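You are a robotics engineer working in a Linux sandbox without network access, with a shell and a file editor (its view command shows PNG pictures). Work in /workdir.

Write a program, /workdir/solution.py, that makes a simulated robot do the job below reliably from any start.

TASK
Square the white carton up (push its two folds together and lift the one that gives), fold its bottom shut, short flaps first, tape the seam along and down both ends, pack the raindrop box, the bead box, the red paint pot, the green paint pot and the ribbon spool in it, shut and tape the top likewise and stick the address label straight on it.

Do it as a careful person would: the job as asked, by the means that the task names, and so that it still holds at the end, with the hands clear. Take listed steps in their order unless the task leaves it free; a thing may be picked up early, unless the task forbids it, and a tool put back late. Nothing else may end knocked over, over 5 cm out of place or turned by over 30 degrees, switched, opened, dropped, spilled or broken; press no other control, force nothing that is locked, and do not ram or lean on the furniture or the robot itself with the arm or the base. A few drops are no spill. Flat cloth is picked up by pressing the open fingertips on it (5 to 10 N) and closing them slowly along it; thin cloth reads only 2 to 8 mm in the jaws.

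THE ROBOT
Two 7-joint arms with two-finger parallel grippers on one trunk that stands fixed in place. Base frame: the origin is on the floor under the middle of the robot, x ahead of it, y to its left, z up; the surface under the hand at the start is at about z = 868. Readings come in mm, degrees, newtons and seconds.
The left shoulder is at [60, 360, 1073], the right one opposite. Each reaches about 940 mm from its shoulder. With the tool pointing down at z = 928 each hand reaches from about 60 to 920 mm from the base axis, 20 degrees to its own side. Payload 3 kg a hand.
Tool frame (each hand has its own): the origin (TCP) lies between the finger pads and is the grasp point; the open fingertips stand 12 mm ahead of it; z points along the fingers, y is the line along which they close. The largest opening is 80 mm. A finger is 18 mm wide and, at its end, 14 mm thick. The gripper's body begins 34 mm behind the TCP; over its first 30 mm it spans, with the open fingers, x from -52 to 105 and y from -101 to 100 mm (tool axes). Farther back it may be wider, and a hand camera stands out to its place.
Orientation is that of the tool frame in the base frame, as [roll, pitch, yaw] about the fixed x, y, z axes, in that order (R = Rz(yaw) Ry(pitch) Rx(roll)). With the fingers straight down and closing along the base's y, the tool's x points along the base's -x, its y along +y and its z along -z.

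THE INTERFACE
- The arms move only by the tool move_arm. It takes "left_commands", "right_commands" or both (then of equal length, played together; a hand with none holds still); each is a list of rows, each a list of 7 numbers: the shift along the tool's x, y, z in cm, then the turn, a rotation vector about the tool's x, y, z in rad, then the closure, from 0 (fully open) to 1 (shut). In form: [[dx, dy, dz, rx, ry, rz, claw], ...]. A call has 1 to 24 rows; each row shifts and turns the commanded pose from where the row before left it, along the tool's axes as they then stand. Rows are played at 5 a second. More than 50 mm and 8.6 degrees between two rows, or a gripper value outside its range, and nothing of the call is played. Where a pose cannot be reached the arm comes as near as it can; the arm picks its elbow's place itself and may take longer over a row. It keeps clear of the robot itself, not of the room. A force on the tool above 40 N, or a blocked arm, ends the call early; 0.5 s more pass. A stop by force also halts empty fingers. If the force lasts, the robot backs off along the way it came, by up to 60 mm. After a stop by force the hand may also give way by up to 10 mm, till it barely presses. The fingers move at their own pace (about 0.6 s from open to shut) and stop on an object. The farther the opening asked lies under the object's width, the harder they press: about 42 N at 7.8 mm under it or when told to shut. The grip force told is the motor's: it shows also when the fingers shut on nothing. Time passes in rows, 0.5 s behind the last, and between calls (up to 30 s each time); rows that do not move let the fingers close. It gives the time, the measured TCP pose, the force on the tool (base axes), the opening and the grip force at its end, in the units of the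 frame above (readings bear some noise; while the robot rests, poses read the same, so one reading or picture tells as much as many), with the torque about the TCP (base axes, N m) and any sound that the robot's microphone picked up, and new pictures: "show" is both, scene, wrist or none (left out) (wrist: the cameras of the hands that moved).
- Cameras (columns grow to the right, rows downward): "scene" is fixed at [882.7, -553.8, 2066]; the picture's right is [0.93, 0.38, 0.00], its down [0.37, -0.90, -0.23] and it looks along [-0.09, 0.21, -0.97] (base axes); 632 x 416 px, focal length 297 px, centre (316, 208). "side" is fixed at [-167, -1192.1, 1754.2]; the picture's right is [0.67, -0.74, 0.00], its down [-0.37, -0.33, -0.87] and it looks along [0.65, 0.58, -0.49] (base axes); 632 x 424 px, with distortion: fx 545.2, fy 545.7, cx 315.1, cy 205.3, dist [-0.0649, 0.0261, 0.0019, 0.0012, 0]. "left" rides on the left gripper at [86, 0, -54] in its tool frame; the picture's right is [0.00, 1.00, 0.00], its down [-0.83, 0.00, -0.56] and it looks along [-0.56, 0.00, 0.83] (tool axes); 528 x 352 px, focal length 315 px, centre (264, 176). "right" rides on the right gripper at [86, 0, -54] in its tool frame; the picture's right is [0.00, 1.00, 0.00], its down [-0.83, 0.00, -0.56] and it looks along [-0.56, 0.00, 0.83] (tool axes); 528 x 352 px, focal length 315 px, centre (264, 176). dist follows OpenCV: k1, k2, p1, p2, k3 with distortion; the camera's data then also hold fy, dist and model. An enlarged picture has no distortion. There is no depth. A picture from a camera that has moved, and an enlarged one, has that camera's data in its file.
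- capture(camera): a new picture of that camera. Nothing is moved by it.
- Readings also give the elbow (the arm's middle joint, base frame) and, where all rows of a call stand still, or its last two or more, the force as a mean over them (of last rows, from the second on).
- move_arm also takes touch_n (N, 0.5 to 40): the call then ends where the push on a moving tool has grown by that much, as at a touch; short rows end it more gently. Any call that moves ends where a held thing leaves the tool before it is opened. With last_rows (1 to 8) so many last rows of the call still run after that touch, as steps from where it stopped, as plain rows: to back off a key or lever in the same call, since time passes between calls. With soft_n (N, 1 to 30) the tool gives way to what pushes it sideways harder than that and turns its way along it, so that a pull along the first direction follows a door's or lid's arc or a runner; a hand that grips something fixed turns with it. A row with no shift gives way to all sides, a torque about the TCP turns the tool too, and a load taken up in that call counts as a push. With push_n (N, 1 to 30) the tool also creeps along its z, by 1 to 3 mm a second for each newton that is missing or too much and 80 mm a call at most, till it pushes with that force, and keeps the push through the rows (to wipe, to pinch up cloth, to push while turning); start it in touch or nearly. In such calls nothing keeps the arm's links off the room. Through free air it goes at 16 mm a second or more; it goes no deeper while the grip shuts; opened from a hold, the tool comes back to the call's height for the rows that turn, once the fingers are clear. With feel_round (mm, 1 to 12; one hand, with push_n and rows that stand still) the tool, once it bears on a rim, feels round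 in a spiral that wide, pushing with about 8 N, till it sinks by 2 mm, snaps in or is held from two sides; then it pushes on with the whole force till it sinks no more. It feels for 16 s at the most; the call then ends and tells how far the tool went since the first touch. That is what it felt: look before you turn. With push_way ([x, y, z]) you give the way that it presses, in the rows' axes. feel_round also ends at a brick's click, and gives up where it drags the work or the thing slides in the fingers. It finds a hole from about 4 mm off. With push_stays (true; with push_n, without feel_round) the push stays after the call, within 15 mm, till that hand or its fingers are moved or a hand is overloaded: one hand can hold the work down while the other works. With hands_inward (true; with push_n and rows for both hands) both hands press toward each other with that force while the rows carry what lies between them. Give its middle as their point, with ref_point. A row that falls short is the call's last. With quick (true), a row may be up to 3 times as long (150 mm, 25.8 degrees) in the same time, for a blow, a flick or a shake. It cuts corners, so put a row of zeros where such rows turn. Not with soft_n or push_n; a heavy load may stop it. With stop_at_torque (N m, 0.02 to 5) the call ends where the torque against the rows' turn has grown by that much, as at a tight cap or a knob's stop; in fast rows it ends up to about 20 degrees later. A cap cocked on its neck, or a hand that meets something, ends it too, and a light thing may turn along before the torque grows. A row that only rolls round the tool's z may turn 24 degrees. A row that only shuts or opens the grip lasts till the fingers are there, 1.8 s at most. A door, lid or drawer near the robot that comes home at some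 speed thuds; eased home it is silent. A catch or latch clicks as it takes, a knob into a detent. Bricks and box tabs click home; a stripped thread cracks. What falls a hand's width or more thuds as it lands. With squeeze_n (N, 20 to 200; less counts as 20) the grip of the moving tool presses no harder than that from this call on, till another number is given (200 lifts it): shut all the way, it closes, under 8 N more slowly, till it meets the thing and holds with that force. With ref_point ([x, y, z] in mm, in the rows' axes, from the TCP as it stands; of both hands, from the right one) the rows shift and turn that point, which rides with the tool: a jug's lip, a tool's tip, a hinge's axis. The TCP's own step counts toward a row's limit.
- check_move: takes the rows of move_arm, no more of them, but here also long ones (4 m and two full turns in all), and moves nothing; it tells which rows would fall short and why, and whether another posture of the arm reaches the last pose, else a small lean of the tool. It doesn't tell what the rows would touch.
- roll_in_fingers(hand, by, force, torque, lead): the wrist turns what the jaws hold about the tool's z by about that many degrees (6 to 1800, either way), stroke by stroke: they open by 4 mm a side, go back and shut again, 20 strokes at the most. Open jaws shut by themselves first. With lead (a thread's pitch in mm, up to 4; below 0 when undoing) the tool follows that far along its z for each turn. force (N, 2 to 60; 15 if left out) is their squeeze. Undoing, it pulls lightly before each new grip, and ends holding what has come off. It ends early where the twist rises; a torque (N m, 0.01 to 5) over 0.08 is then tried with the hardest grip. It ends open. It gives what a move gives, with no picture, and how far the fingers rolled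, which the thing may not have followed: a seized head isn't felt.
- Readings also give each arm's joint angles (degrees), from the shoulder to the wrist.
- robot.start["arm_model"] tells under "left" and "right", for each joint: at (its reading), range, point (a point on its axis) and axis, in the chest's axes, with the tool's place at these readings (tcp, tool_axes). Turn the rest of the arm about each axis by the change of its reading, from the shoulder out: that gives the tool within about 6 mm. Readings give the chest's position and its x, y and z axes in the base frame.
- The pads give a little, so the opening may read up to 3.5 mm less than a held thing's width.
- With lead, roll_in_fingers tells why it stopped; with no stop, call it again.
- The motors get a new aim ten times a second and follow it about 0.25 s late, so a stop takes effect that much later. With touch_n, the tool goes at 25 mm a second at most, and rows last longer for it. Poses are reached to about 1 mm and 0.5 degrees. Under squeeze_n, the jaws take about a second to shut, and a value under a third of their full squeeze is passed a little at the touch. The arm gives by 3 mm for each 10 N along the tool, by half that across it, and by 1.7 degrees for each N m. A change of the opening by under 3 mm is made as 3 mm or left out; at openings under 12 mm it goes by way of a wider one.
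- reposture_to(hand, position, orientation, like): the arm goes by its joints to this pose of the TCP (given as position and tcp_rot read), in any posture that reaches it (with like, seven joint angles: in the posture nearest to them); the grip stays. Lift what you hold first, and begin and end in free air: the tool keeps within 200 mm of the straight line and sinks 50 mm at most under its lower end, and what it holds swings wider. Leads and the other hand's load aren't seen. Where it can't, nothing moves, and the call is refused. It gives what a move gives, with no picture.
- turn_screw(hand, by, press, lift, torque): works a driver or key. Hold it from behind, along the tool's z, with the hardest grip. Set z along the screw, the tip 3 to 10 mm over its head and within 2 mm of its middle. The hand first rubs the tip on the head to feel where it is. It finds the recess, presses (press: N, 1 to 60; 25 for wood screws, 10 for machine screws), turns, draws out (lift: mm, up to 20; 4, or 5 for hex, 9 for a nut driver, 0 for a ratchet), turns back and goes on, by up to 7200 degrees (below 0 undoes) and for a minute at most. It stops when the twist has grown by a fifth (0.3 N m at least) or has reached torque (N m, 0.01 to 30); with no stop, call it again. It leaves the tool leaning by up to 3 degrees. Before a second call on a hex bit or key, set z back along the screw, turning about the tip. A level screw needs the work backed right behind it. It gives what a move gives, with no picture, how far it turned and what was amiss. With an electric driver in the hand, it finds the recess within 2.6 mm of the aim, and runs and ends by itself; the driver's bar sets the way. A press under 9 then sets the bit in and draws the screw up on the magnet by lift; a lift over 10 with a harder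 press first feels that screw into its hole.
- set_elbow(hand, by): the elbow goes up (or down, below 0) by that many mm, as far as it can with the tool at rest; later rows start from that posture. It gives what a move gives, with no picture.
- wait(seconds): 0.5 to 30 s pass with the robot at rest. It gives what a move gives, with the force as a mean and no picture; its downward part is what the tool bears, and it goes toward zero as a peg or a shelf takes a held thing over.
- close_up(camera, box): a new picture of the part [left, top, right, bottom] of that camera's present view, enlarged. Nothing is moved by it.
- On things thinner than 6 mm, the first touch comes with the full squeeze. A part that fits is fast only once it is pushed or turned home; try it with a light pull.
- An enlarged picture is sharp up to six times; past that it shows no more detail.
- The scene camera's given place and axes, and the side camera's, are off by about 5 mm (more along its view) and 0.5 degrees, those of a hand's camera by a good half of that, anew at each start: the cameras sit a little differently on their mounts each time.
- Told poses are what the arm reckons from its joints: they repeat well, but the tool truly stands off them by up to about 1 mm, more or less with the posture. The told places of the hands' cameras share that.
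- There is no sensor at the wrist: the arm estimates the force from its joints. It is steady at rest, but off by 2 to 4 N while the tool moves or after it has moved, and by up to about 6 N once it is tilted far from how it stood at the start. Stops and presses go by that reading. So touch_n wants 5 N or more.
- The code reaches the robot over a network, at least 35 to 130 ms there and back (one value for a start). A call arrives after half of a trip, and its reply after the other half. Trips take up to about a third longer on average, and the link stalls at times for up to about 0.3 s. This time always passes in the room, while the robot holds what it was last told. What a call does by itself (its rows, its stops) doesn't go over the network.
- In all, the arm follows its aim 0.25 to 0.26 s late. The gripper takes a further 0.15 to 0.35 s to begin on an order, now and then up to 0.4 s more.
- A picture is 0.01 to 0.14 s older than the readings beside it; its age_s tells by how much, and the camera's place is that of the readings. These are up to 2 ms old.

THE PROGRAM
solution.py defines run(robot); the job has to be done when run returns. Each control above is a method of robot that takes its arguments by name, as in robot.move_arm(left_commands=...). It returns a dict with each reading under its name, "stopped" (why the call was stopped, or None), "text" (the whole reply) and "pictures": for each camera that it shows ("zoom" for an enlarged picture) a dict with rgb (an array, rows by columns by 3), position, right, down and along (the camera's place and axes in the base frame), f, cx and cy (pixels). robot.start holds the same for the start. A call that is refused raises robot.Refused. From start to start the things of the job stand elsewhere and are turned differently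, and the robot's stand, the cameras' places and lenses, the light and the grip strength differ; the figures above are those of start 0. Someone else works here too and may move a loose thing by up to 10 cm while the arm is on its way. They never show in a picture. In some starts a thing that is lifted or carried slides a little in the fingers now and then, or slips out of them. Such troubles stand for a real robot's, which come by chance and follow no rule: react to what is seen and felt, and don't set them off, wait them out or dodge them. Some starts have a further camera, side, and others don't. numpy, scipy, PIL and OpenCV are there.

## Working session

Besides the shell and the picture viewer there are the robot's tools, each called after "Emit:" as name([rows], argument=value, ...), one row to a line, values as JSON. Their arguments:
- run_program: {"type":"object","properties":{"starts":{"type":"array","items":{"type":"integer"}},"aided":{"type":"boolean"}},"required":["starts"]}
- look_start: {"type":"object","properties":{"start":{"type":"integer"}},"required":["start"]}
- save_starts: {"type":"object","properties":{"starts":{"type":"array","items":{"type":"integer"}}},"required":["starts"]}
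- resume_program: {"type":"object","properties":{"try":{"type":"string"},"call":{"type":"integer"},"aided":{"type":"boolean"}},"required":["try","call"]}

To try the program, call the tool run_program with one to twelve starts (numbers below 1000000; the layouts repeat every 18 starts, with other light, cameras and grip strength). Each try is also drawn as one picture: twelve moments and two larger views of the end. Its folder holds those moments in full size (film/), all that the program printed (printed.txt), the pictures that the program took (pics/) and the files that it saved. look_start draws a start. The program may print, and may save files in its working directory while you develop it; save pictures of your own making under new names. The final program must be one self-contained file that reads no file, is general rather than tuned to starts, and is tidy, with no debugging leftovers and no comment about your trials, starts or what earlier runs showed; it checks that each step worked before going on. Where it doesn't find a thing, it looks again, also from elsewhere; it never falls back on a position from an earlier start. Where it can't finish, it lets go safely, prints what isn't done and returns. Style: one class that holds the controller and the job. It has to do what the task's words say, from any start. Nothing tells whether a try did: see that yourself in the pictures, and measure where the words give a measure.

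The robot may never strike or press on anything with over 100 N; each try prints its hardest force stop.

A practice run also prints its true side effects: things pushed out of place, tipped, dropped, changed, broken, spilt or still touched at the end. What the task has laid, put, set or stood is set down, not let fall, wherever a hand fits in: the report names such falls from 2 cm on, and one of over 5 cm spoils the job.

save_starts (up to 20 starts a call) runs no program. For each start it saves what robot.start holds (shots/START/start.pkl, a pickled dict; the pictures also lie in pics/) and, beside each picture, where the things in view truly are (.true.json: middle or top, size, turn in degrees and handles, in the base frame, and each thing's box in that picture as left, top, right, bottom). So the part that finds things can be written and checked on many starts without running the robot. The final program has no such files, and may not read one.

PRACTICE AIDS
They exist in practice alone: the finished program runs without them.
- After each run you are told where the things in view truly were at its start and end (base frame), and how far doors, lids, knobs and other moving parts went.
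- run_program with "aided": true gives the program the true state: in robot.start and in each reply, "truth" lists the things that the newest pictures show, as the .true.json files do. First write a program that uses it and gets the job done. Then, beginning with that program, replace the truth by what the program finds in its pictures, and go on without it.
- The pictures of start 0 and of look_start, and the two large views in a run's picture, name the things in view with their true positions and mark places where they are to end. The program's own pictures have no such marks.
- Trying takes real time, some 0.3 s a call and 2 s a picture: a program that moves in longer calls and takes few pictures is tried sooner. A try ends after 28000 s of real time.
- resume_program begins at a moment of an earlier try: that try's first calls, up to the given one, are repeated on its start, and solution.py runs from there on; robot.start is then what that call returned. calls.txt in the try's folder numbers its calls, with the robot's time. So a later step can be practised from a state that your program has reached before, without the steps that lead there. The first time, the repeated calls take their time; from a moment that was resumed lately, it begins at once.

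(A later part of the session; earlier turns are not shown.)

```bash
cd /workdir; cat dev/head.py
```

```text
"""Makes up a flat carton, packs five things in it, tapes it shut and labels it.

Lengths are in mm, angles in degrees, forces in N, all in the robot's base frame unless
they go through `at`, which takes the standing carton's frame: origin on the bench under
its middle, x along the seam away from the robot, y to the left, z up.
"""
import contextlib
import functools
import itertools
import math
from types import SimpleNamespace

import cv2
import numpy as np
from scipy import ndimage, optimize
from scipy.spatial.transform import Rotation

X, Y, Z = np.eye(3)


def vec(*values):
    return np.array(values, float)


def norm(v):
    return float(np.linalg.norm(v))


def turn(axis, degrees):
    return Rotation.from_rotvec(axis * math.radians(degrees)).as_matrix()


def sincos(degrees):
    return math.sin(math.radians(degrees)), math.cos(math.radians(degrees))


def wrap(degrees, period=360):
    return (degrees + period / 2) % period - period / 2


def frame(z, x):
    """Tool orientation with the fingers along z and the camera on the side of x."""
    return np.column_stack([x, np.cross(z, x), z])


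def down(yaw=0, lean=0):
    """Fingers down, or turned by `lean` toward the camera's side, which at yaw 0 is the robot's."""
    return turn(Z, yaw) @ frame(-Z, -X) @ turn(Y, lean)


def outline(middle, yaw, x0, x1, y0, y1):
    """Corners, seen from above, of a rectangle that is given in a turned frame."""
    corners = np.array([[x0, y0], [x1, y0], [x1, y1], [x0, y1]], float)
    return corners @ turn(Z, yaw)[:2, :2].T + middle[:2]


def around(p, reach):
    return p[0] - reach, p[0] + reach, p[1] - reach, p[1] + reach


def gap(a, b):
    """Room between two rectangles; below zero where they overlap."""
    sides = np.array([a[1] - a[0], a[3] - a[0], b[1] - b[0], b[3] - b[0]])
    sides /= np.linalg.norm(sides, axis=1, keepdims=True)
    pa, pb = a @ sides.T, b @ sides.T
    return float(np.maximum(pa.min(0) - pb.max(0), pb.min(0) - pa.max(0)).max())


def block(middle, yaw, box, z0, z1):
    """Corners of a block that stands on `outline(middle, yaw, *box)`."""
    return np.array([(*corner, z) for corner in outline(middle, yaw, *box) for z in (z0, z1)])


def drum(middle, radius, z0, z1):
    return np.array([(*(middle[:2] + radius * vec(*sincos(angle))), z)
                     for angle in range(0, 360, 18) for z in (z0, z1)])


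def project(view, points):
    seen = (points - view.eye) @ view.axes.T
    return seen[..., :2] / np.maximum(seen[..., 2:], 20) * view.focus + view.centre


def sample(view, image, points):
    """The image's values at a grid of points; zero outside it."""
    where = project(view, points).astype(np.float32)
    return cv2.remap(image, where[..., 0], where[..., 1], cv2.INTER_LINEAR)


def shade(view, colour):
    """From 0 to 1, how much each pixel has that colour."""
    red, blue, light = view.red, view.blue, view.light
    margins = {
        "white": lambda: (blue - red + 0.42, 0.25 - blue + red, 0.25 - abs(red), (light + 1.2) / 3),
        "paper": lambda: (blue - red + 0.42, 0.25 - blue + red, 0.25 - abs(red), (light + 0.3) / 3),
        "dark": lambda: (blue - red + 0.42, 0.25 - abs(red), (-0.55 - light) / 3),
        "wood": lambda: (red - 0.1, 0.45 - red, -0.15 - blue, (light + 0.9) / 3),
        "brown": lambda: (red - 0.1, 0.5 - red, -0.15 - blue, (-0.4 - light) / 2),
        "tape": lambda: (red - 0.2, -0.2 - blue),
        "blue": lambda: (blue - red - 0.45,),
        "green": lambda: (-0.1 - red, -0.15 - blue),
        "pink": lambda: (red - 0.2, blue - 0.04 * red, (light + 0.9) / 3),
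        "red": lambda: (red - 0.62 + 0.25 * light, blue + 0.5 * red, 0.04 * red - blue, (light + 1.2) / 3),
        "orange": lambda: (2 * (red - np.clip(0.39 - 0.35 * light, 0.3, 0.5)), -0.65 * red - blue,
                           blue + 1.8 * red, (light + 1) / 3)}[colour]()
    return np.clip(0.5 + 8 * np.minimum.reduce(margins), 0, 1) * view.free


def cover(views, images, solids):
    """Sum and mean of the images' values under the silhouettes of convex solids."""
    total, area = 0, 1
    for view, score in zip(views, images):
        mask = np.zeros(score.shape, np.uint8)
        for solid in solids:
            cv2.fillConvexPoly(mask, cv2.convexHull((project(view, solid) * 16).astype(np.int32)), 1, shift=4)
        mask[FINGER_ROW:] = 0
        count = cv2.countNonZero(mask)
        total, area = total + cv2.mean(score, mask)[0] * count, area + count
    return total, total / area


def share(views, colour, solids):
    """How much of the solids' silhouettes has that colour."""
    return cover(views, [shade(view, colour) for view in views], solids)[1]


def scores(views, colours):
    """From -1 to 1, how much each pixel has the colours, which are given with their weights."""
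    return [np.minimum(sum(weight * shade(view, colour) for colour, weight in colours.items()), 2) - 1
            for view in views]


def fit(views, colours, shape, guesses, steps):
    """Parameters that lay the silhouettes of `shape` over the colours."""
    images = scores(views, colours)

    def misfit(params):
        return -cover(views, images, shape(params))[0]

    best = min((vec(*guess) for guess in guesses), key=misfit)
    for scale in (1, 0.5, 0.15):
        simplex = best + np.vstack([np.zeros(len(best)), np.diag(steps) * scale])
        best = optimize.minimize(misfit, best, method="Nelder-Mead", options={
            "initial_simplex": simplex, "xatol": 0.1, "fatol": 1, "maxfev": 60 * len(best), "adaptive": True}).x
    return best


BENCH = 868.0
HANDS = ("left", "right")
SIDE = {"left": 1, "right": -1}
SHOULDER = {"left": vec(60, 360, 1073), "right": vec(60, -360, 1073)}
PARKED = [-12.0, -38.0, -4.0, 131.0, -3.0, 87.0, -16.0]     # joint angles
ELBOW_OUT = [-65.0, 15.0, 35.0, 90.0, -10.0, 77.0, -45.0]   # keeps the taping arm off the other hand
SHUT_ON_THING = 14      # opening asked for when gripping a small thing
TIP = 12                # from the TCP to the fingertips
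CAMERA = vec(86, 0, -54)                # a hand's camera in its tool frame
CAMERA_PITCH = 34                       # how far it looks across the fingers
PAD_CORNER = vec(3, 39.5, 14)           # what it sees of an open finger's black pad
FINGER_ROW = 254                        # below this row the fingers are in its picture

HALF_LONG, HALF_WIDE = 118.5, 103.5     # the squared carton's outer faces from its middle
BODY = (-HALF_LONG, HALF_LONG, -HALF_WIDE, HALF_WIDE)
SHORT_HINGE, LONG_HINGE = 116.7, 101.7  # the flaps' hinges from its middle
FLAP = 100
FLAP_GRIP = 65                          # from a flap's hinge to the TCP, with the palm on its edge
TOP_UPTURNED, TOP_UPRIGHT = 192, 93.8   # height of the long flaps' hinges
FLOOR = 7.5                             # height of the upright carton's inside
OVER_FLAPS = BENCH + 244                # what hangs in the jaws there clears the open carton
LOWEST = 32                             # any lower over it, the wrist would bear on the flaps
PINCH = 157                             # height at which the lying tube is pinched
TURN_PINCH = 70                         # and the carton, from its bottom, to turn it over
OPEN, SPLAYED, AJAR = (0, 0, 0, 0), (-17, -17, 0, 0), (47, 47)     # flap angles, long ones first
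FLAT = (-146, 146, -315, 115)           # the flat carton about its front wall's middle

GUN_GRIP = vec(-33, -17, 1)             # gun's frame: x to its nose, y to its roll's side
GUN_HAND = turn(Y, 15) @ down()         # leaning to the nose keeps both carton ends in reach
GUN_ROLLER = vec(142, -48, 0)
GUN_ROLL = vec(37, 11, 0)
GUN_TOE = vec(147, -54, -29)
GUN_HANDLE = 22         # between the jaws
ON_END = HALF_LONG + 12                 # the roller's axle when it touches an end wall
ROLLING = 9             # the force on it
TAPE_END = 58           # how far the tape runs down each end
LABEL_PLACE = 51        # from the seam to the label's middle
LABEL_HEIGHT = 75       # on its feeder
LABEL, FEEDER = (-60, 60, -46, 46), (-37, 83, -60, 60)      # both about the label's middle

COLOURS = {"raindrop box": "blue", "bead box": "orange", "red paint pot": "red",
           "green paint pot": "green", "ribbon spool": "pink"}
# name: (width, length, height, round)
THINGS = {"raindrop box": (50, 80, 32, False), "bead box": (45, 60, 35, False),
          "red paint pot": (40, 40, 45, True), "green paint pot": (40, 40, 45, True),
          "ribbon spool": (48, 48, 26, True)}
# The hand fits only into the carton's middle, so the spool rides on the raindrop box.
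SPOTS = (0, -43, -90), (0, 42, 90), (25, 10, 45), (-25, 10, 135), (25, -10, -45), (-25, -10, -135)  # TCP and yaw
# name: (spot, height under the thing, grasp's turn on it, its shift along it)
PACKED = {"raindrop box": (SPOTS[0], 0, 0, 15), "bead box": (SPOTS[1], 0, 90, 13),
          "red paint pot": (SPOTS[2], 0, 0, 0), "green paint pot": (SPOTS[3], 0, 0, 0),
          "ribbon spool": (SPOTS[0], 32, 0, 0)}


def spare(hand, p, along=-Z):
    """How much farther the arm could stretch with its TCP at p and its fingers along that way."""
    wrist = p - 207 * along - SHOULDER[hand]
    ahead = float(wrist @ along)
    return 715 - math.hypot(ahead, norm(wrist - ahead * along) - 88)


def in_reach(hand, p, along=-Z):
    """p, or a point nearer the shoulder that the hand reaches."""
    back = (SHOULDER[hand] - p) * vec(1, 1, 0)
    return next((q for q in (p + back * k for k in np.arange(0, 1, 0.01)) if spare(hand, q, along) > 8), p)


def leaning(hand, p, yaw):
    """The least turn of a hand's fingers toward its camera's side with which it reaches p, as far as that helps."""
    return max(range(0, 40, 5), key=lambda lean: min(spare(hand, p, down(yaw, lean) @ Z), 5))


@functools.cache
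def hand_parts(opening, lean, low, high):
    """Boxes, seen from above, that a hand sweeps between two heights over its TCP as it comes along its fingers."""
    reach, (s, c), boxes = opening / 2, sincos(lean), []
    parts = [(-9, 9, reach, reach + 15, -TIP), (-9, 9, -reach - 15, -reach, -TIP),
             (-11, 11, -reach - 26, reach + 26, 14), (-20, 20, -101, 101, 34),
             (20, 52, -17, 17, 43), (-110, -20, -13, 13, 48), (-56, 56, -56, 56, 105)]
    for x0, x1, y0, y1, height in parts:
        x, up = np.meshgrid(np.linspace(x0, x1, 9), np.arange(height, height + 130, 2))
        z = c * up - s * x
        between = (c * x + s * up)[(low < z) & (z < high)]
        if between.size > 1:
            boxes.append((between.min(), between.max(), y0, y1))
    return boxes


def azimuth(hand, p):
    """The direction from that hand's shoulder to p."""
    arm = p - SHOULDER[hand]
    return math.degrees(math.atan2(arm[1], arm[0]))


class Stuck(Exception):
    """A step did not work and the job cannot go on."""


class Packer:
    def __init__(self, robot):
        self.robot = robot
        self.reply = robot.start
        self.aim = {hand: self.pose(hand) for hand in HANDS}
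        self.opening = {hand: self.width(hand) for hand in HANDS}
        self.heard = ""
        self.mount = {hand: np.zeros(3) for hand in HANDS}      # the cameras' offsets
        self.cast = {}          # the bench's colour in their first pictures
        self.wood = {}          # and in their latest
        self.edge = None        # x of the bench's front edge
        self.left_end = None    # y up to which the bench is free of the brown box
        self.flat = None        # places are (point, yaw)
        self.gun = None
        self.label = None
        self.things = {}        # those still on the bench
        self.size = dict(THINGS)    # as they lie
        self.fallen = set()     # those that may lie on another side than at first
        self.squaring = None    # where the carton is squared up, taped and packed
        self.station = None
        self.packing = None
        self.carton = None
        self.top = None         # height of its long flaps' hinges
        self.flaps = OPEN       # angles of the flaps that stand up
        self.skew = 0           # how far it is out of square
        self.pinch_half = None  # from its middle to the fingertips, while it is pinched
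        self.views = []         # the last pictures of it
        self.way_back = []      # for the tape gun, from where it is at work
        self.seated = None      # how wide its handle looked when it was gripped
        self.sag = 0            # how far it has turned in the jaws since

    # ------------------------------------------------------------------ moving

    def pose(self, hand):
        angles = self.reply[hand + "_tcp_rot"]
        return (vec(*self.reply[hand + "_position"]),
                Rotation.from_euler("xyz", angles, degrees=True).as_matrix())

    def force(self, hand):
        return vec(*self.reply[hand + "_ft_force"])

    def width(self, hand):
        return self.reply[hand + "_gripper_width"]

    def joints(self, hand):
        return vec(*self.reply[hand + "_joint angles"])

    def holds(self, hand, span):
        return span - 7.5 < self.width(hand) < span + 6

    def carries(self, hand):
        return self.width(hand) > SHUT_ON_THING + 6

    def rows(self, ways, mm, deg):
        """Cuts way points (position, orientation, opening; None keeps) into rows."""
        now = {hand: (*self.aim[hand], self.opening[hand]) for hand in ways}
        rows = {hand: [] for hand in ways}
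        ends = {hand: [] for hand in ways}
        for i in range(max(map(len, ways.values()))):
            legs = {}
            for hand, way in ways.items():
                asked = tuple(way[min(i, len(way) - 1)]) + (None, None)
                goal = tuple(old if new is None else new for old, new in zip(now[hand], asked))
                twist = Rotation.from_matrix(now[hand][1].T @ goal[1]).as_rotvec()
                legs[hand] = goal, goal[0] - now[hand][0], twist
            count = max(max(math.ceil(norm(shift) / mm - 1e-6), 1,
                            math.ceil(math.degrees(norm(twist)) / deg - 1e-6))
                        for _, shift, twist in legs.values())
            for hand, (goal, shift, twist) in legs.items():
                p, R, _ = now[hand]
                for _ in range(count):
                    step = R.T @ shift / count / 10
                    rows[hand].append([*map(float, step), *map(float, twist / count),
                                       float(np.clip(1 - goal[2] / 80, 0, 1))])
                    p, R = p + shift / count, R @ Rotation.from_rotvec(twist / count).as_matrix()
                    ends[hand].append((p, R, goal[2]))
                now[hand] = goal
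        return rows, ends

    def insist(self, control, **arguments):
        """Calls a control that moves nothing, again if the call is broken off."""
        for _ in range(2):
            with contextlib.suppress(self.robot.Refused):
                return control(**arguments)
        return control(**arguments)

    def off_by(self, hand, point):
        """How far the hand is from a way point, with a degree counted as about two mm."""
        p, R = self.pose(hand)
        return norm(p - point[0]) + 80 * norm(R - point[1])

    def catch_up(self, ways):
        """After a call that was broken off: finds how far along their ways the hands got; tells that row."""
        self.reply = self.insist(self.robot.wait, seconds=0.5)
        row = int(np.sum([[self.off_by(hand, point) for point in way] for hand, way in ways.items()], axis=0).argmin())
        for hand, way in ways.items():
            self.aim[hand] = way[row][:2] if self.off_by(hand, way[row]) < 6 else self.pose(hand)
        return row

    def move(self, mm=40, deg=8, options=None, retries=2, **ways):
        """Leads one hand or both through way points; tells whether they got there."""
        rows, ends = self.rows(ways, mm, deg)
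        count = len(next(iter(rows.values())))
        for first in range(0, count, 24):
            last = min(first + 24, count)
            commands = {hand + "_commands": rows[hand][first:last] for hand in ways}
            try:
                self.reply = self.robot.move_arm(**commands, **(options or {}))
            except self.robot.Refused:
                reached = first + self.catch_up({hand: ends[hand][first:last] for hand in ways})
                if not retries:
                    raise
                return self.move(mm, deg, options, retries - 1, **{hand: ends[hand][reached:] for hand in ways})
            self.heard += self.reply.get("heard") or ""
            failed = bool(self.reply["stopped"]) or "short by" in self.reply["text"]
            for hand in ways:
                p, R, self.opening[hand] = ends[hand][last - 1]
                self.aim[hand] = p, R
            if failed:
                self.settle(*(HANDS if self.reply["stopped"] else ways))
                return False
        return True

    def must(self, mm=40, deg=8, **ways):
        if not self.move(mm, deg, **ways):
            raise Stuck(self.reply["stopped"] or "a place is out of reach")

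    def attempt(self, *steps):
        """Tells whether the steps went through."""
        try:
            for step in steps:
                step()
        except (Stuck, self.robot.Refused) as trouble:
            print("Setback:", trouble)
            return False
        return True

    def shift(self, mm=40, **steps):
        self.must(mm, **{hand: [(self.aim[hand][0] + step,)] for hand, step in steps.items()})

    def rise(self, hand, z):
        """Up to that height: straight as far as the arm reaches, then toward the shoulder."""
        p, R = self.aim[hand]
        way = [(in_reach(hand, vec(p[0], p[1], height), R[:, 2]),) for height in np.linspace(p[2], z, 4)[1:]]
        return p[2] > z - 10 or self.move(mm=25, **{hand: way})

    def descend(self, hand, p):
        """Down to p, the last part gently; tells whether the way was free."""
        if self.aim[hand][0][2] > p[2] + 70 and not self.move(mm=25, **{hand: [(p + 60 * Z,)]}):
            return False
        self.true_up(hand)
        return self.move(mm=12, options={"touch_n": 12}, **{hand: [(p,)]})

    def true_up(self, *hands):
        """In free air: forgets what the rows have added up to, which drifts, for the measured position."""
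        for hand in hands:
            self.aim[hand] = self.pose(hand)[0], self.aim[hand][1]

    def settle(self, *hands):
        """Takes the measured poses as the commanded ones, as the robot does after a stop."""
        for hand in hands:
            self.aim[hand] = self.pose(hand)

    def jaws(self, hand, opening):
        self.must(**{hand: [(None, None, opening)] * 4})

    def feel(self, hand, way, newtons, limit, step=1.5):
        """Creeps along `way` till the push has grown by `newtons`; tells how far it went."""
        before, gone = self.force(hand), 0
        while gone < limit:
            self.shift(**{hand: way * step})
            gone += step
            if (before - self.force(hand)) @ way >= newtons:
                return gone
        return None

    def heading(self, hand):
        """Yaw of a hand that points down, unwound by the wrist's last joint."""
        p, R = self.aim[hand]
        wound = azimuth(hand, p) + SIDE[hand] * self.joints(hand)[6]
        return wound + wrap(math.degrees(math.atan2(-R[0, 1], R[1, 1])) - wound)

    def unwound(self, hand, p, yaw):
        """The same yaw within the wrist's range at p, and the room left to its ends."""
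        middle = azimuth(hand, p) - SIDE[hand] * 45
        return middle + wrap(yaw - middle), 164 - abs(wrap(yaw - middle))

    def swing(self, hand, p, yaw, opening=None):
        """Way points to p, with the fingers down, turning the way that the wrist can."""
        start, first = self.aim[hand][0], self.heading(hand)
        last = self.unwound(hand, p, yaw)[0]
        parts = max(1, math.ceil(abs(last - first) / 75))
        return [(start + (p - start) * k / parts, down(first + (last - first) * k / parts), opening)
                for k in range(1, parts + 1)]

    def travel(self, hand, p, yaw, opening=None):
        """Takes a hand over p with its fingers down, high enough to pass all that is on the bench."""
        low = self.carton is None and max(p[1], self.aim[hand][0][1]) < self.left_end - 135
        z = BENCH + 125 if low else OVER_FLAPS
        if not self.rise(hand, z) and self.reply["stopped"]:
            return False
        return self.move(mm=35, **{hand: self.swing(hand, in_reach(hand, vec(p[0], p[1], z)), yaw, opening)})

    def reposture(self, hand, p, R, like):
        angles, before = Rotation.from_matrix(R).as_euler("xyz", degrees=True), self.pose(hand)
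        try:
            self.reply = self.robot.reposture_to(hand=hand, position=p.tolist(), orientation=angles.tolist(), like=like)
        except self.robot.Refused:
            self.reply = self.insist(self.robot.wait, seconds=0.5)
            if self.off_by(hand, before) > 6:
                self.settle(hand)
            return
        self.aim[hand] = p, R
        if self.reply["stopped"]:
            self.settle(*HANDS)

    def swivel(self, hand, by):
        """Swings the elbow outward while the hand stays."""
        self.reposture(hand, *self.aim[hand], (self.joints(hand) + vec(-by, 0, by, 0, 0, 0, 0)).tolist())

    def park(self, *hands):
        """Takes hands that are clear of things up and aside, into a plain posture."""
        homes = {hand: vec(380, 480 * SIDE[hand], 1230) for hand in hands}
        homes = {hand: home for hand, home in homes.items() if norm(self.aim[hand][0] - home) > 5}
        for hand in homes:
            self.rise(hand, 1160)
        if homes:
            self.move(mm=48, **{hand: self.swing(hand, home, 0) for hand, home in homes.items()})
        for hand, home in homes.items():
            if np.abs(self.joints(hand) - PARKED).max() > 15:
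                self.reposture(hand, home, down(), PARKED)
                continue
            (p, R), (aimed_p, aimed_R) = self.pose(hand), self.aim[hand]
            if norm(p - aimed_p) > 2.5 or norm(R - aimed_R) > 0.012:
                self.settle(hand)

    def withdraw(self):
        """After a setback: sets down what is pinched between the hands, draws them back and parks them."""
        if self.pinch_half:
            sink = self.aim["left"][0][2] - BENCH - TURN_PINCH
            self.move(mm=10, options={"touch_n": 6}, **{hand: [(self.aim[hand][0] - sink * Z,)] for hand in HANDS})
            self.pinch_half = None
        for hand in HANDS:
            p, R = self.aim[hand]
            self.move(mm=15, **{hand: [(None, None, max(self.opening[hand], 20))] * 3 + [(p - 60 * R[:, 2],)]})
        self.park(*HANDS)

    def at(self, x, y, z, R=None, opening=None, back=0):
        """Way point in the carton's frame, z from the long flaps' hinges."""
        middle, yaw = self.carton
        M = turn(Z, yaw)
        p = vec(middle[0], middle[1], BENCH + self.top) + M @ vec(x, y, z)
        if R is None:
            return p
        return p - back * (M @ R)[:, 2], M @ R, opening
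```

```bash
cd /workdir; cat dev/job2.py
```

```text
    # ------------------------------------------------------ turning and packing

    def pinch_height(self):
        return TURN_PINCH if self.top == TOP_UPRIGHT else TOP_UPTURNED + 2 - TURN_PINCH

    def lean_hands(self, *leans, mm=25):
        """Takes both hands through (roll, tilt) pairs, high over the carton's place."""
        middle, yaw = self.carton
        for lean in leans:
            self.carry(vec(min(middle[0], 560), middle[1], BENCH + 265), yaw, *lean, mm=mm)

    def pinch_carton(self, height, *leans):
        """Lifts the carton between the hands by its long walls."""
        (middle, yaw), (roll, tilt) = self.carton, leans[-1]
        self.pinch_half = HALF_WIDE + 70
        self.lean_hands(*leans, mm=40)
        self.pinch_half = HALF_WIDE + 25
        held = middle + height * Z
        self.carry(held + 60 * Z, yaw, roll, tilt)
        self.pinch_half = HALF_WIDE + 4
        self.carry(held, yaw, roll, tilt)
        if not self.squeeze(turn(Z, yaw) @ Y, 10, 16):
            raise Stuck("the carton was not felt between the hands")
        self.pinch_half = self.pinch_middle()[1] - 9 * abs(sincos(tilt)[0])
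        self.carry(held + 40 * Z, yaw, roll, tilt, mm=12)

    def stand_carton(self, place, lean):
        """Sets the pinched carton down there."""
        middle, yaw = self.carton = place
        across, height = turn(Z, yaw) @ Y, min(self.pinch_middle()[0][2] - BENCH, 235)
        self.carry(middle + height * Z, yaw, *lean)
        self.lower_pinched(across, height - self.pinch_height() - 13)
        self.shift(left=40 * across + 140 * Z, right=-40 * across + 140 * Z)

    def fetch_carton(self):
        """Brings the folded carton back to where it is taped, if it has been pushed off."""
        if norm(self.carton[0] - self.station[0]) > 30 or abs(self.carton[1] - self.station[1]) > 11:
            steep = -180, -72
            self.pinch_carton(self.pinch_height(), steep)
            self.stand_carton(self.station, steep)
            self.find_carton()

    def roll_on(self, tipped, place):
        """Rolls the carton away from the robot: by half a turn if it is upside down, else by a quarter."""
        (middle, yaw), (goal, goal_yaw) = self.carton, place
        if tipped == 180:
            self.pinch_carton(TOP_UPTURNED + 2 - TURN_PINCH, (-90, 0), (-180, -35))
            self.lean_hands((-180, -35), (-180, 0))
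        else:
            self.carton = middle + turn(Z, yaw) @ X * sincos(tipped)[0] * (TURN_PINCH - TOP_UPTURNED / 2), yaw
            self.pinch_carton(PINCH, (-90, 0))
            goal = goal + turn(Z, goal_yaw) @ X * (PINCH - HALF_LONG)
        self.lean_hands((-90, 0), (0, 0), (0, 40))
        self.top = TOP_UPTURNED if tipped == 90 else TOP_UPRIGHT
        self.stand_carton((goal, goal_yaw), (0, 40))

    def turn_over(self):
        """Gets the carton onto its taped bottom, also if it slips round between the hands."""
        place, tipped = self.carton, 180
        for _ in range(5):
            if not self.attempt(functools.partial(self.roll_on, tipped, place)):
                self.withdraw()
            self.carton, tipped = self.search("carton", self.see_tipped, place[0] + 70 * Z, 42, 500, left=-50, right=50)
            if not tipped:
                self.top, self.flaps = TOP_UPRIGHT, OPEN
                return
        raise Stuck("could not turn the carton over")

    def put_in(self, name):
        """Takes a thing to its spot in the carton, or to another if that is taken; else back to where it lay."""
        own, under = PACKED[name][:2]
        _, lay, lay_yaw, _ = self.take(name, ("left",), packing=True)
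        height = max(lay[2] - BENCH, LOWEST)
        above = lay[2] - BENCH + under - height + 14

        def lowered(spot):
            """Tells how far over the floor the thing stays."""
            p = self.at(*spot[:2], FLOOR + height - self.top)
            if self.travel("left", p, self.carton[1] + spot[2]) and self.carries("left"):
                self.move(options={"touch_n": 12}, left=[(p + above * Z,)])
            if not self.carries("left"):
                self.fallen.add(name)
                self.things[name] = vec(*self.aim["left"][0][:2], BENCH), 0
                raise Stuck(f"the {name} slipped out")
            return self.aim["left"][0][2] - p[2]

        over = {}
        for spot in (own, (1.1 * own[0], own[1] + 3, own[2]), *(other for other in SPOTS if other != own)):
            over[spot] = lowered(spot)
            if over[spot] < above + 1:
                self.set_down("left", self.aim["left"][0] - above * Z, above)
                if spot == own and name == "bead box" and self.size[name] == THINGS[name]:
                    self.push_back(height)
                return
        if lowered(min(over, key=over.get)) + FLOOR + self.size[name][2] < self.top - 6:
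            self.jaws("left", min(self.width("left") + 12, 80))
        else:
            self.travel("left", lay, lay_yaw)
            self.set_down("left", lay)

    def push_back(self, height):
        """Pushes the bead box to the long wall, which makes room for the pots."""
        opening, z = self.opening["left"], FLOOR + height + 2 - self.top
        self.must(mm=8, left=[(self.at(0, 18, z),)] + [(None, None, 0)] * 4
                  + [(self.at(0, 42, z),), (self.at(0, 38, z),)] + [(None, None, opening)] * 4)

    def pack(self, name):
        for _ in range(4):
            self.attempt(lambda: self.put_in(name))
            self.rise("left", OVER_FLAPS)
            if self.lies_inside(name):
                del self.things[name]
                return
            self.place_carton(self.packing, OPEN)
        raise Stuck(f"could not get the {name} into the carton")

    # --------------------------------------------------------------- labelling

    def clear_feeder(self):
        """Slides the shut carton out of the low way that the hand takes to the label."""
        lane = outline(*self.label, -245, 0, -30, 30), outline(*self.label, -165, 0, -60, 115)
        others = self.feeder_outline(), outline(*self.gun, -155, 160, -65, 65)

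        def body(p):
            return outline(p, self.carton[1], *BODY)

        def worth(step):
            start, goal = self.carton[0], self.carton[0] + step
            return min(min(gap(body(goal), part) for part in lane) - 12,
                       min(gap(body(start + k * step), other) for k in (0.3, 0.6, 1) for other in others) - 12,
                       goal[0] - self.edge - 100, self.left_end - goal[1] - 230,
                       spare("left", goal + vec(48, LABEL_PLACE, 160)) - 8, 0) - norm(step) / 50

        for _ in range(3):
            middle, yaw = self.carton
            if min(gap(body(middle), part) for part in lane) > 0:
                return
            step = max((vec(x, y, 0) for x in range(-100, 61, 10) for y in range(-150, 401, 10)), key=worth)
            top = middle + (self.top + 2) * Z
            self.drag("left", top, yaw, top + step, yaw, 80)
            self.carton = middle + step, yaw
            self.find_carton()

    def peel_label(self):
        """Pinches the label's overhanging end and draws it off the feeder."""
        for _ in range(3):
            self.find_label()
            middle, yaw = self.label
            M = turn(Z, yaw)

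            def at(x, z, opening=None, slope=38):
                return middle + M @ vec(x - 60, 0, z), M @ frame(turn(Y, slope) @ X, Y), opening

            self.travel("left", at(-90, 170)[0], yaw - 90, 40)
            self.must(left=[at(-80, 120, slope=60), at(-50, 40), (None,)])
            self.true_up("left")
            self.must(mm=6, left=[at(-20, 2), at(4, 4), at(8, 19, 30), at(11, 24, 14)] + [(None, None, 0)] * 5)
            self.must(mm=8, left=[at(16, 42), at(26, 70), at(30, 100), at(10, 140)])
            self.must(left=[at(-70, 170)] * 3)
            if share([self.view("left")], "paper", self.label_shape((middle[0], middle[1], yaw))) < 0.3:
                return
            self.must(left=[at(-90, 170, 40, slope=60)])
        raise Stuck("could not peel the label off")

    def stick_label(self):
        """Lays the label lengthwise on the left flap, far end first, and presses it down all over."""
        s, c = sincos(45)

        def crease_at(x, z):
            """The stiff piece in the jaws ends there."""
            return self.at(x - 41 * c, LABEL_PLACE, z + 2 + 41 * s, frame(turn(Y, 45) @ X, Y))

        self.must(left=[crease_at(20, 110)])
        self.must(mm=6, left=[crease_at(20, 76)] + [crease_at(58 - 80 * sincos(a)[1], 80 * sincos(a)[0])
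                                                   for a in (55, 40, 30, 20, 10, 4)])
        if self.feel("left", -Z, 5, 24) is None:
            raise Stuck("the label did not meet the carton")
        self.jaws("left", 12)
        self.shift(mm=5, left=turn(Z, self.carton[1]) @ vec(-40, 0, 14))
        self.must(left=[self.at(-50, LABEL_PLACE, 70, down(-90)), self.at(48, LABEL_PLACE, 50, down(), 54)])
        for opening in (54, 0):
            self.must(left=[self.at(48, LABEL_PLACE, 12, down(), opening, back=TIP)] * 4)
            self.must(mm=5, left=[self.at(48, LABEL_PLACE, 5, down(), back=TIP)])
            gone = self.feel("left", -Z, 12, 18)
            if gone is None:
                raise Stuck("the label was not felt")
            for x in (48, 24, 0, -24, -48):
                self.move(mm=10, left=[self.at(x, LABEL_PLACE, 5 - gone + z, down(), back=TIP)
                                       for z in (14, 8, 6, 4, 2, 0, 0, 0, 14)])
        self.rise("left", self.at(0, 0, 120)[2])

    def put_label_on(self):
        self.clear_feeder()
        self.peel_label()
        self.stick_label()
        self.find_carton()
        if not self.label_shows():
            raise Stuck("the label is not seen on the carton")

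    # ----------------------------------------------------------------- the job

    def work(self):
        steps = [("square the carton up", self.survey, self.choose_places, self.erect),
                 ("fold its bottom shut", self.fold_shut),
                 ("tape its bottom", self.tape),
                 ("turn it over", self.turn_over, self.clear_bench, lambda: self.place_carton(self.packing, OPEN)),
                 *((f"pack the {name}", lambda name=name: self.pack(name)) for name in THINGS),
                 ("fold its top shut", self.fold_shut),
                 ("tape its top", self.tape),
                 ("stick the label on", self.put_label_on)]
        while steps and self.attempt(*steps[0][1:]):
            del steps[0]
        if steps:
            self.attempt(self.withdraw)
            print("Not done:", "; ".join(step[0] for step in steps))
        else:
            print("The carton is packed, taped and labelled.")
```

```bash
cd /workdir; grep -n "def " dev/job.py dev/see.py; cat runs/141_start14009/calls.txt | tail -60 | cut -c1-200; ls runs/141_start14009/pics | tail -40
```

```text
dev/job.py:3:    def feeder_outline(self):
dev/job.py:6:    def thing_outline(self, name):
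dev/job.py:10:    def choose_places(self):
dev/job.py:16:        def station(x, y):
dev/job.py:20:        def room(place):
dev/job.py:34:        def rightmost(x, z, least):
dev/job.py:45:    def hand_room(self, p, yaw, opening, obstacles, lean=0):
dev/job.py:51:    def obstacles(self, but=None):
dev/job.py:60:    def grasp(self, name, by, packing):
dev/job.py:69:    def choose_grasp(self, name, hands, packing):
dev/job.py:74:        def rated(hand, by):
dev/job.py:82:    def comfort(self, hand, p, yaw):
dev/job.py:87:    def drag(self, hand, start, yaw, end, end_yaw, opening, lean=0, grip=False):
dev/job.py:105:    def presses(self, name):
dev/job.py:115:    def grips(self, name):
dev/job.py:125:    def hold_room(self, hold, step, obstacles):
dev/job.py:132:    def best_holds(self, name, hands, obstacles):
dev/job.py:145:    def choose_drag(self, name, hands, packing):
dev/job.py:151:        def worth(step):
dev/job.py:160:        def tipping(hold, step):
dev/job.py:175:    def in_the_way(self, name, hands):
dev/job.py:185:    def make_room(self, name, hands, packing, reached):
dev/job.py:201:    def take(self, name, hands, packing=False):
dev/job.py:237:    def set_down(self, hand, p, above=14):
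dev/job.py:243:    def zones(self):
dev/job.py:251:    def free_spot(self, name, hand, span):
dev/job.py:256:        def worth(place):
dev/job.py:270:    def set_aside(self, name, hands):
dev/job.py:280:    def clear_bench(self):
dev/job.py:293:    def slide_flat(self):
dev/job.py:306:    def square_up(self):
dev/job.py:311:        def at(y, z, R=None, opening=None):
dev/job.py:327:        def lift(*angles):
dev/job.py:354:        def swung(tilt, opening, z):
dev/job.py:366:    def squeeze(self, across, newtons, limit):
dev/job.py:368:        def push():
dev/job.py:381:    def carry(self, middle, yaw, roll, tilt=0, mm=25):
dev/job.py:391:    def pinch_middle(self):
dev/job.py:395:    def sink(self, depth, step=6, newtons=12):
dev/job.py:404:    def lower_pinched(self, across, depth=0):
dev/job.py:412:    def stand_up(self):
dev/job.py:427:    def erect(self):
dev/job.py:437:    def flap_grip(self, hand, splay=0, skew=0, lift=0, back=0):
dev/job.py:444:    def grip_flaps(self):
dev/job.py:457:    def place_carton(self, place, flaps):
dev/job.py:477:    def carry_by_flaps(self, place, flaps):
dev/job.py:493:    def train_creases(self):
dev/job.py:501:    def on_long_flap(self, hand, angle, x, radius=72, off=0, tilt=None):
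dev/job.py:509:    def fold_short_flaps(self):
dev/job.py:514:            def on_edge(angle, lift):
dev/job.py:540:    def fold_long_flaps(self):
dev/job.py:542:        def flap(hand, angles, **how):
dev/job.py:560:    def press(self, **ways):
dev/job.py:569:    def fold_shut(self):
dev/job.py:584:    def hold_flaps(self):
dev/job.py:595:    def take_gun(self):
dev/job.py:616:    def check_gun(self):
dev/job.py:622:    def gun_tipping(self, place):
dev/job.py:634:    def roller_at(self, x, z, slope, y=0):
dev/job.py:643:    def roll_on_end(self, end, first, last, slope):
dev/job.py:661:    def roll_on_top(self, stops, z, free):
dev/job.py:668:    def roll_over_edge(self, z):
dev/job.py:677:    def roll_tape(self):
dev/job.py:716:    def lay_gun(self, way):
dev/job.py:724:    def tidy_gun(self, home):
dev/job.py:734:    def tape(self):
dev/see.py:4:    def balance(self, hand, rgb):
dev/see.py:18:    def view(self, hand):
dev/see.py:33:    def mount_offset(self, hand, views):
dev/see.py:49:    def peak(self, views, colours, height, size, region):
dev/see.py:61:    def see_edge(self, views):
dev/see.py:69:    def see_left_end(self, views):
dev/see.py:75:    def floor_muted(self, views):
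dev/see.py:85:    def flat_shape(self, p):
dev/see.py:88:    def gun_shape(self, p):
dev/see.py:93:    def label_shape(self, p):
dev/see.py:96:    def carton_shape(self, p):
dev/see.py:108:    def see_flat(self, views):
dev/see.py:114:    def see_gun(self, views):
dev/see.py:115:        def by_hub(p):
dev/see.py:123:    def see_label(self, views):
dev/see.py:135:    def thing_shape(self, name, size, p):
dev/see.py:146:    def see_thing(self, name, views, region):
dev/see.py:173:    def near_carton(self):
dev/see.py:179:    def see_carton(self, views):
dev/see.py:191:    def see_tipped(self, views):
dev/see.py:193:        def solid(half, height, p):
dev/see.py:208:    def stayed(self, place, shape, colour, *hands):
dev/see.py:214:    def handle_width(self):
dev/see.py:222:    def patch(self, xs, ys, zs):
dev/see.py:226:    def tape_shows(self):
dev/see.py:228:        def on_end(end, views):
dev/see.py:238:    def label_shows(self):
dev/see.py:243:    def lies_inside(self, name):
dev/see.py:257:    def look(self, target, pitch, distance, **azimuths):
dev/see.py:268:    def search(self, what, see, target, pitch, distance, **azimuths):
dev/see.py:281:    def survey(self):
dev/see.py:306:    def find_flat(self):
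dev/see.py:310:    def find_carton(self):
dev/see.py:320:    def find_gun(self):
dev/see.py:327:    def find_label(self):
dev/see.py:330:    def find_thing(self, name, hand):
750 1187.0 s capture
751 1189.9 s move_arm
752 1192.7 s move_arm
753 1192.8 s capture
754 1196.0 s move_arm
755 1199.0 s move_arm
756 1201.5 s move_arm
757 1202.7 s move_arm
758 1203.9 s move_arm
759 1205.4 s move_arm
760 1206.1 s move_arm
761 1206.9 s move_arm
762 1207.7 s move_arm
763 1208.5 s move_arm
764 1209.2 s move_arm
765 1210.0 s move_arm
766 1210.8 s move_arm
767 1211.6 s move_arm
768 1212.4 s move_arm
769 1213.1 s move_arm
770 1213.9 s move_arm
771 1215.1 s move_arm
772 1215.2 s capture
773 1217.0 s reposture_to
774 1219.0 s move_arm
775 1219.1 s capture
776 1222.2 s move_arm
777 1224.0 s move_arm
778 1225.5 s move_arm
779 1227.5 s move_arm
780 1227.6 s capture
781 1232.8 s move_arm
782 1235.2 s move_arm
783 1235.2 s capture
784 1237.3 s move_arm
785 1239.7 s move_arm
786 1240.7 s move_arm
787 1242.4 s move_arm
788 1247.2 s move_arm
789 1248.7 s reposture_to
790 1250.0 s reposture_to
791 1253.6 s move_arm
792 1253.7 s capture
793 1253.8 s capture
794 1257.4 s move_arm
795 1261.3 s move_arm
796 1261.4 s capture
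797 1261.5 s capture
798 1264.5 s move_arm
799 1267.3 s move_arm
800 1267.4 s capture
801 1269.0 s move_arm
802 1269.1 s capture
803 1270.8 s move_arm
804 1270.9 s capture
805 1273.0 s move_arm
806 1273.0 s capture
807 1275.9 s move_arm
808 1277.9 s move_arm
809 1279.4 s move_arm
705_left.json
705_left.png
709_left.json
709_left.png
710_right.json
710_right.png
735_left.json
735_left.png
736_right.json
736_right.png
808_left.json
808_left.png
809_right.json
809_right.png
812_right.json
812_right.png
832_right.json
832_right.png
835_right.json
835_right.png
840_right.json
840_right.png
843_right.json
843_right.png
852_left.json
852_left.png
853_right.json
853_right.png
856_left.json
856_left.png
857_right.json
857_right.png
860_right.json
860_right.png
862_right.json
862_right.png
864_right.json
864_right.png
866_right.json
866_right.png
```

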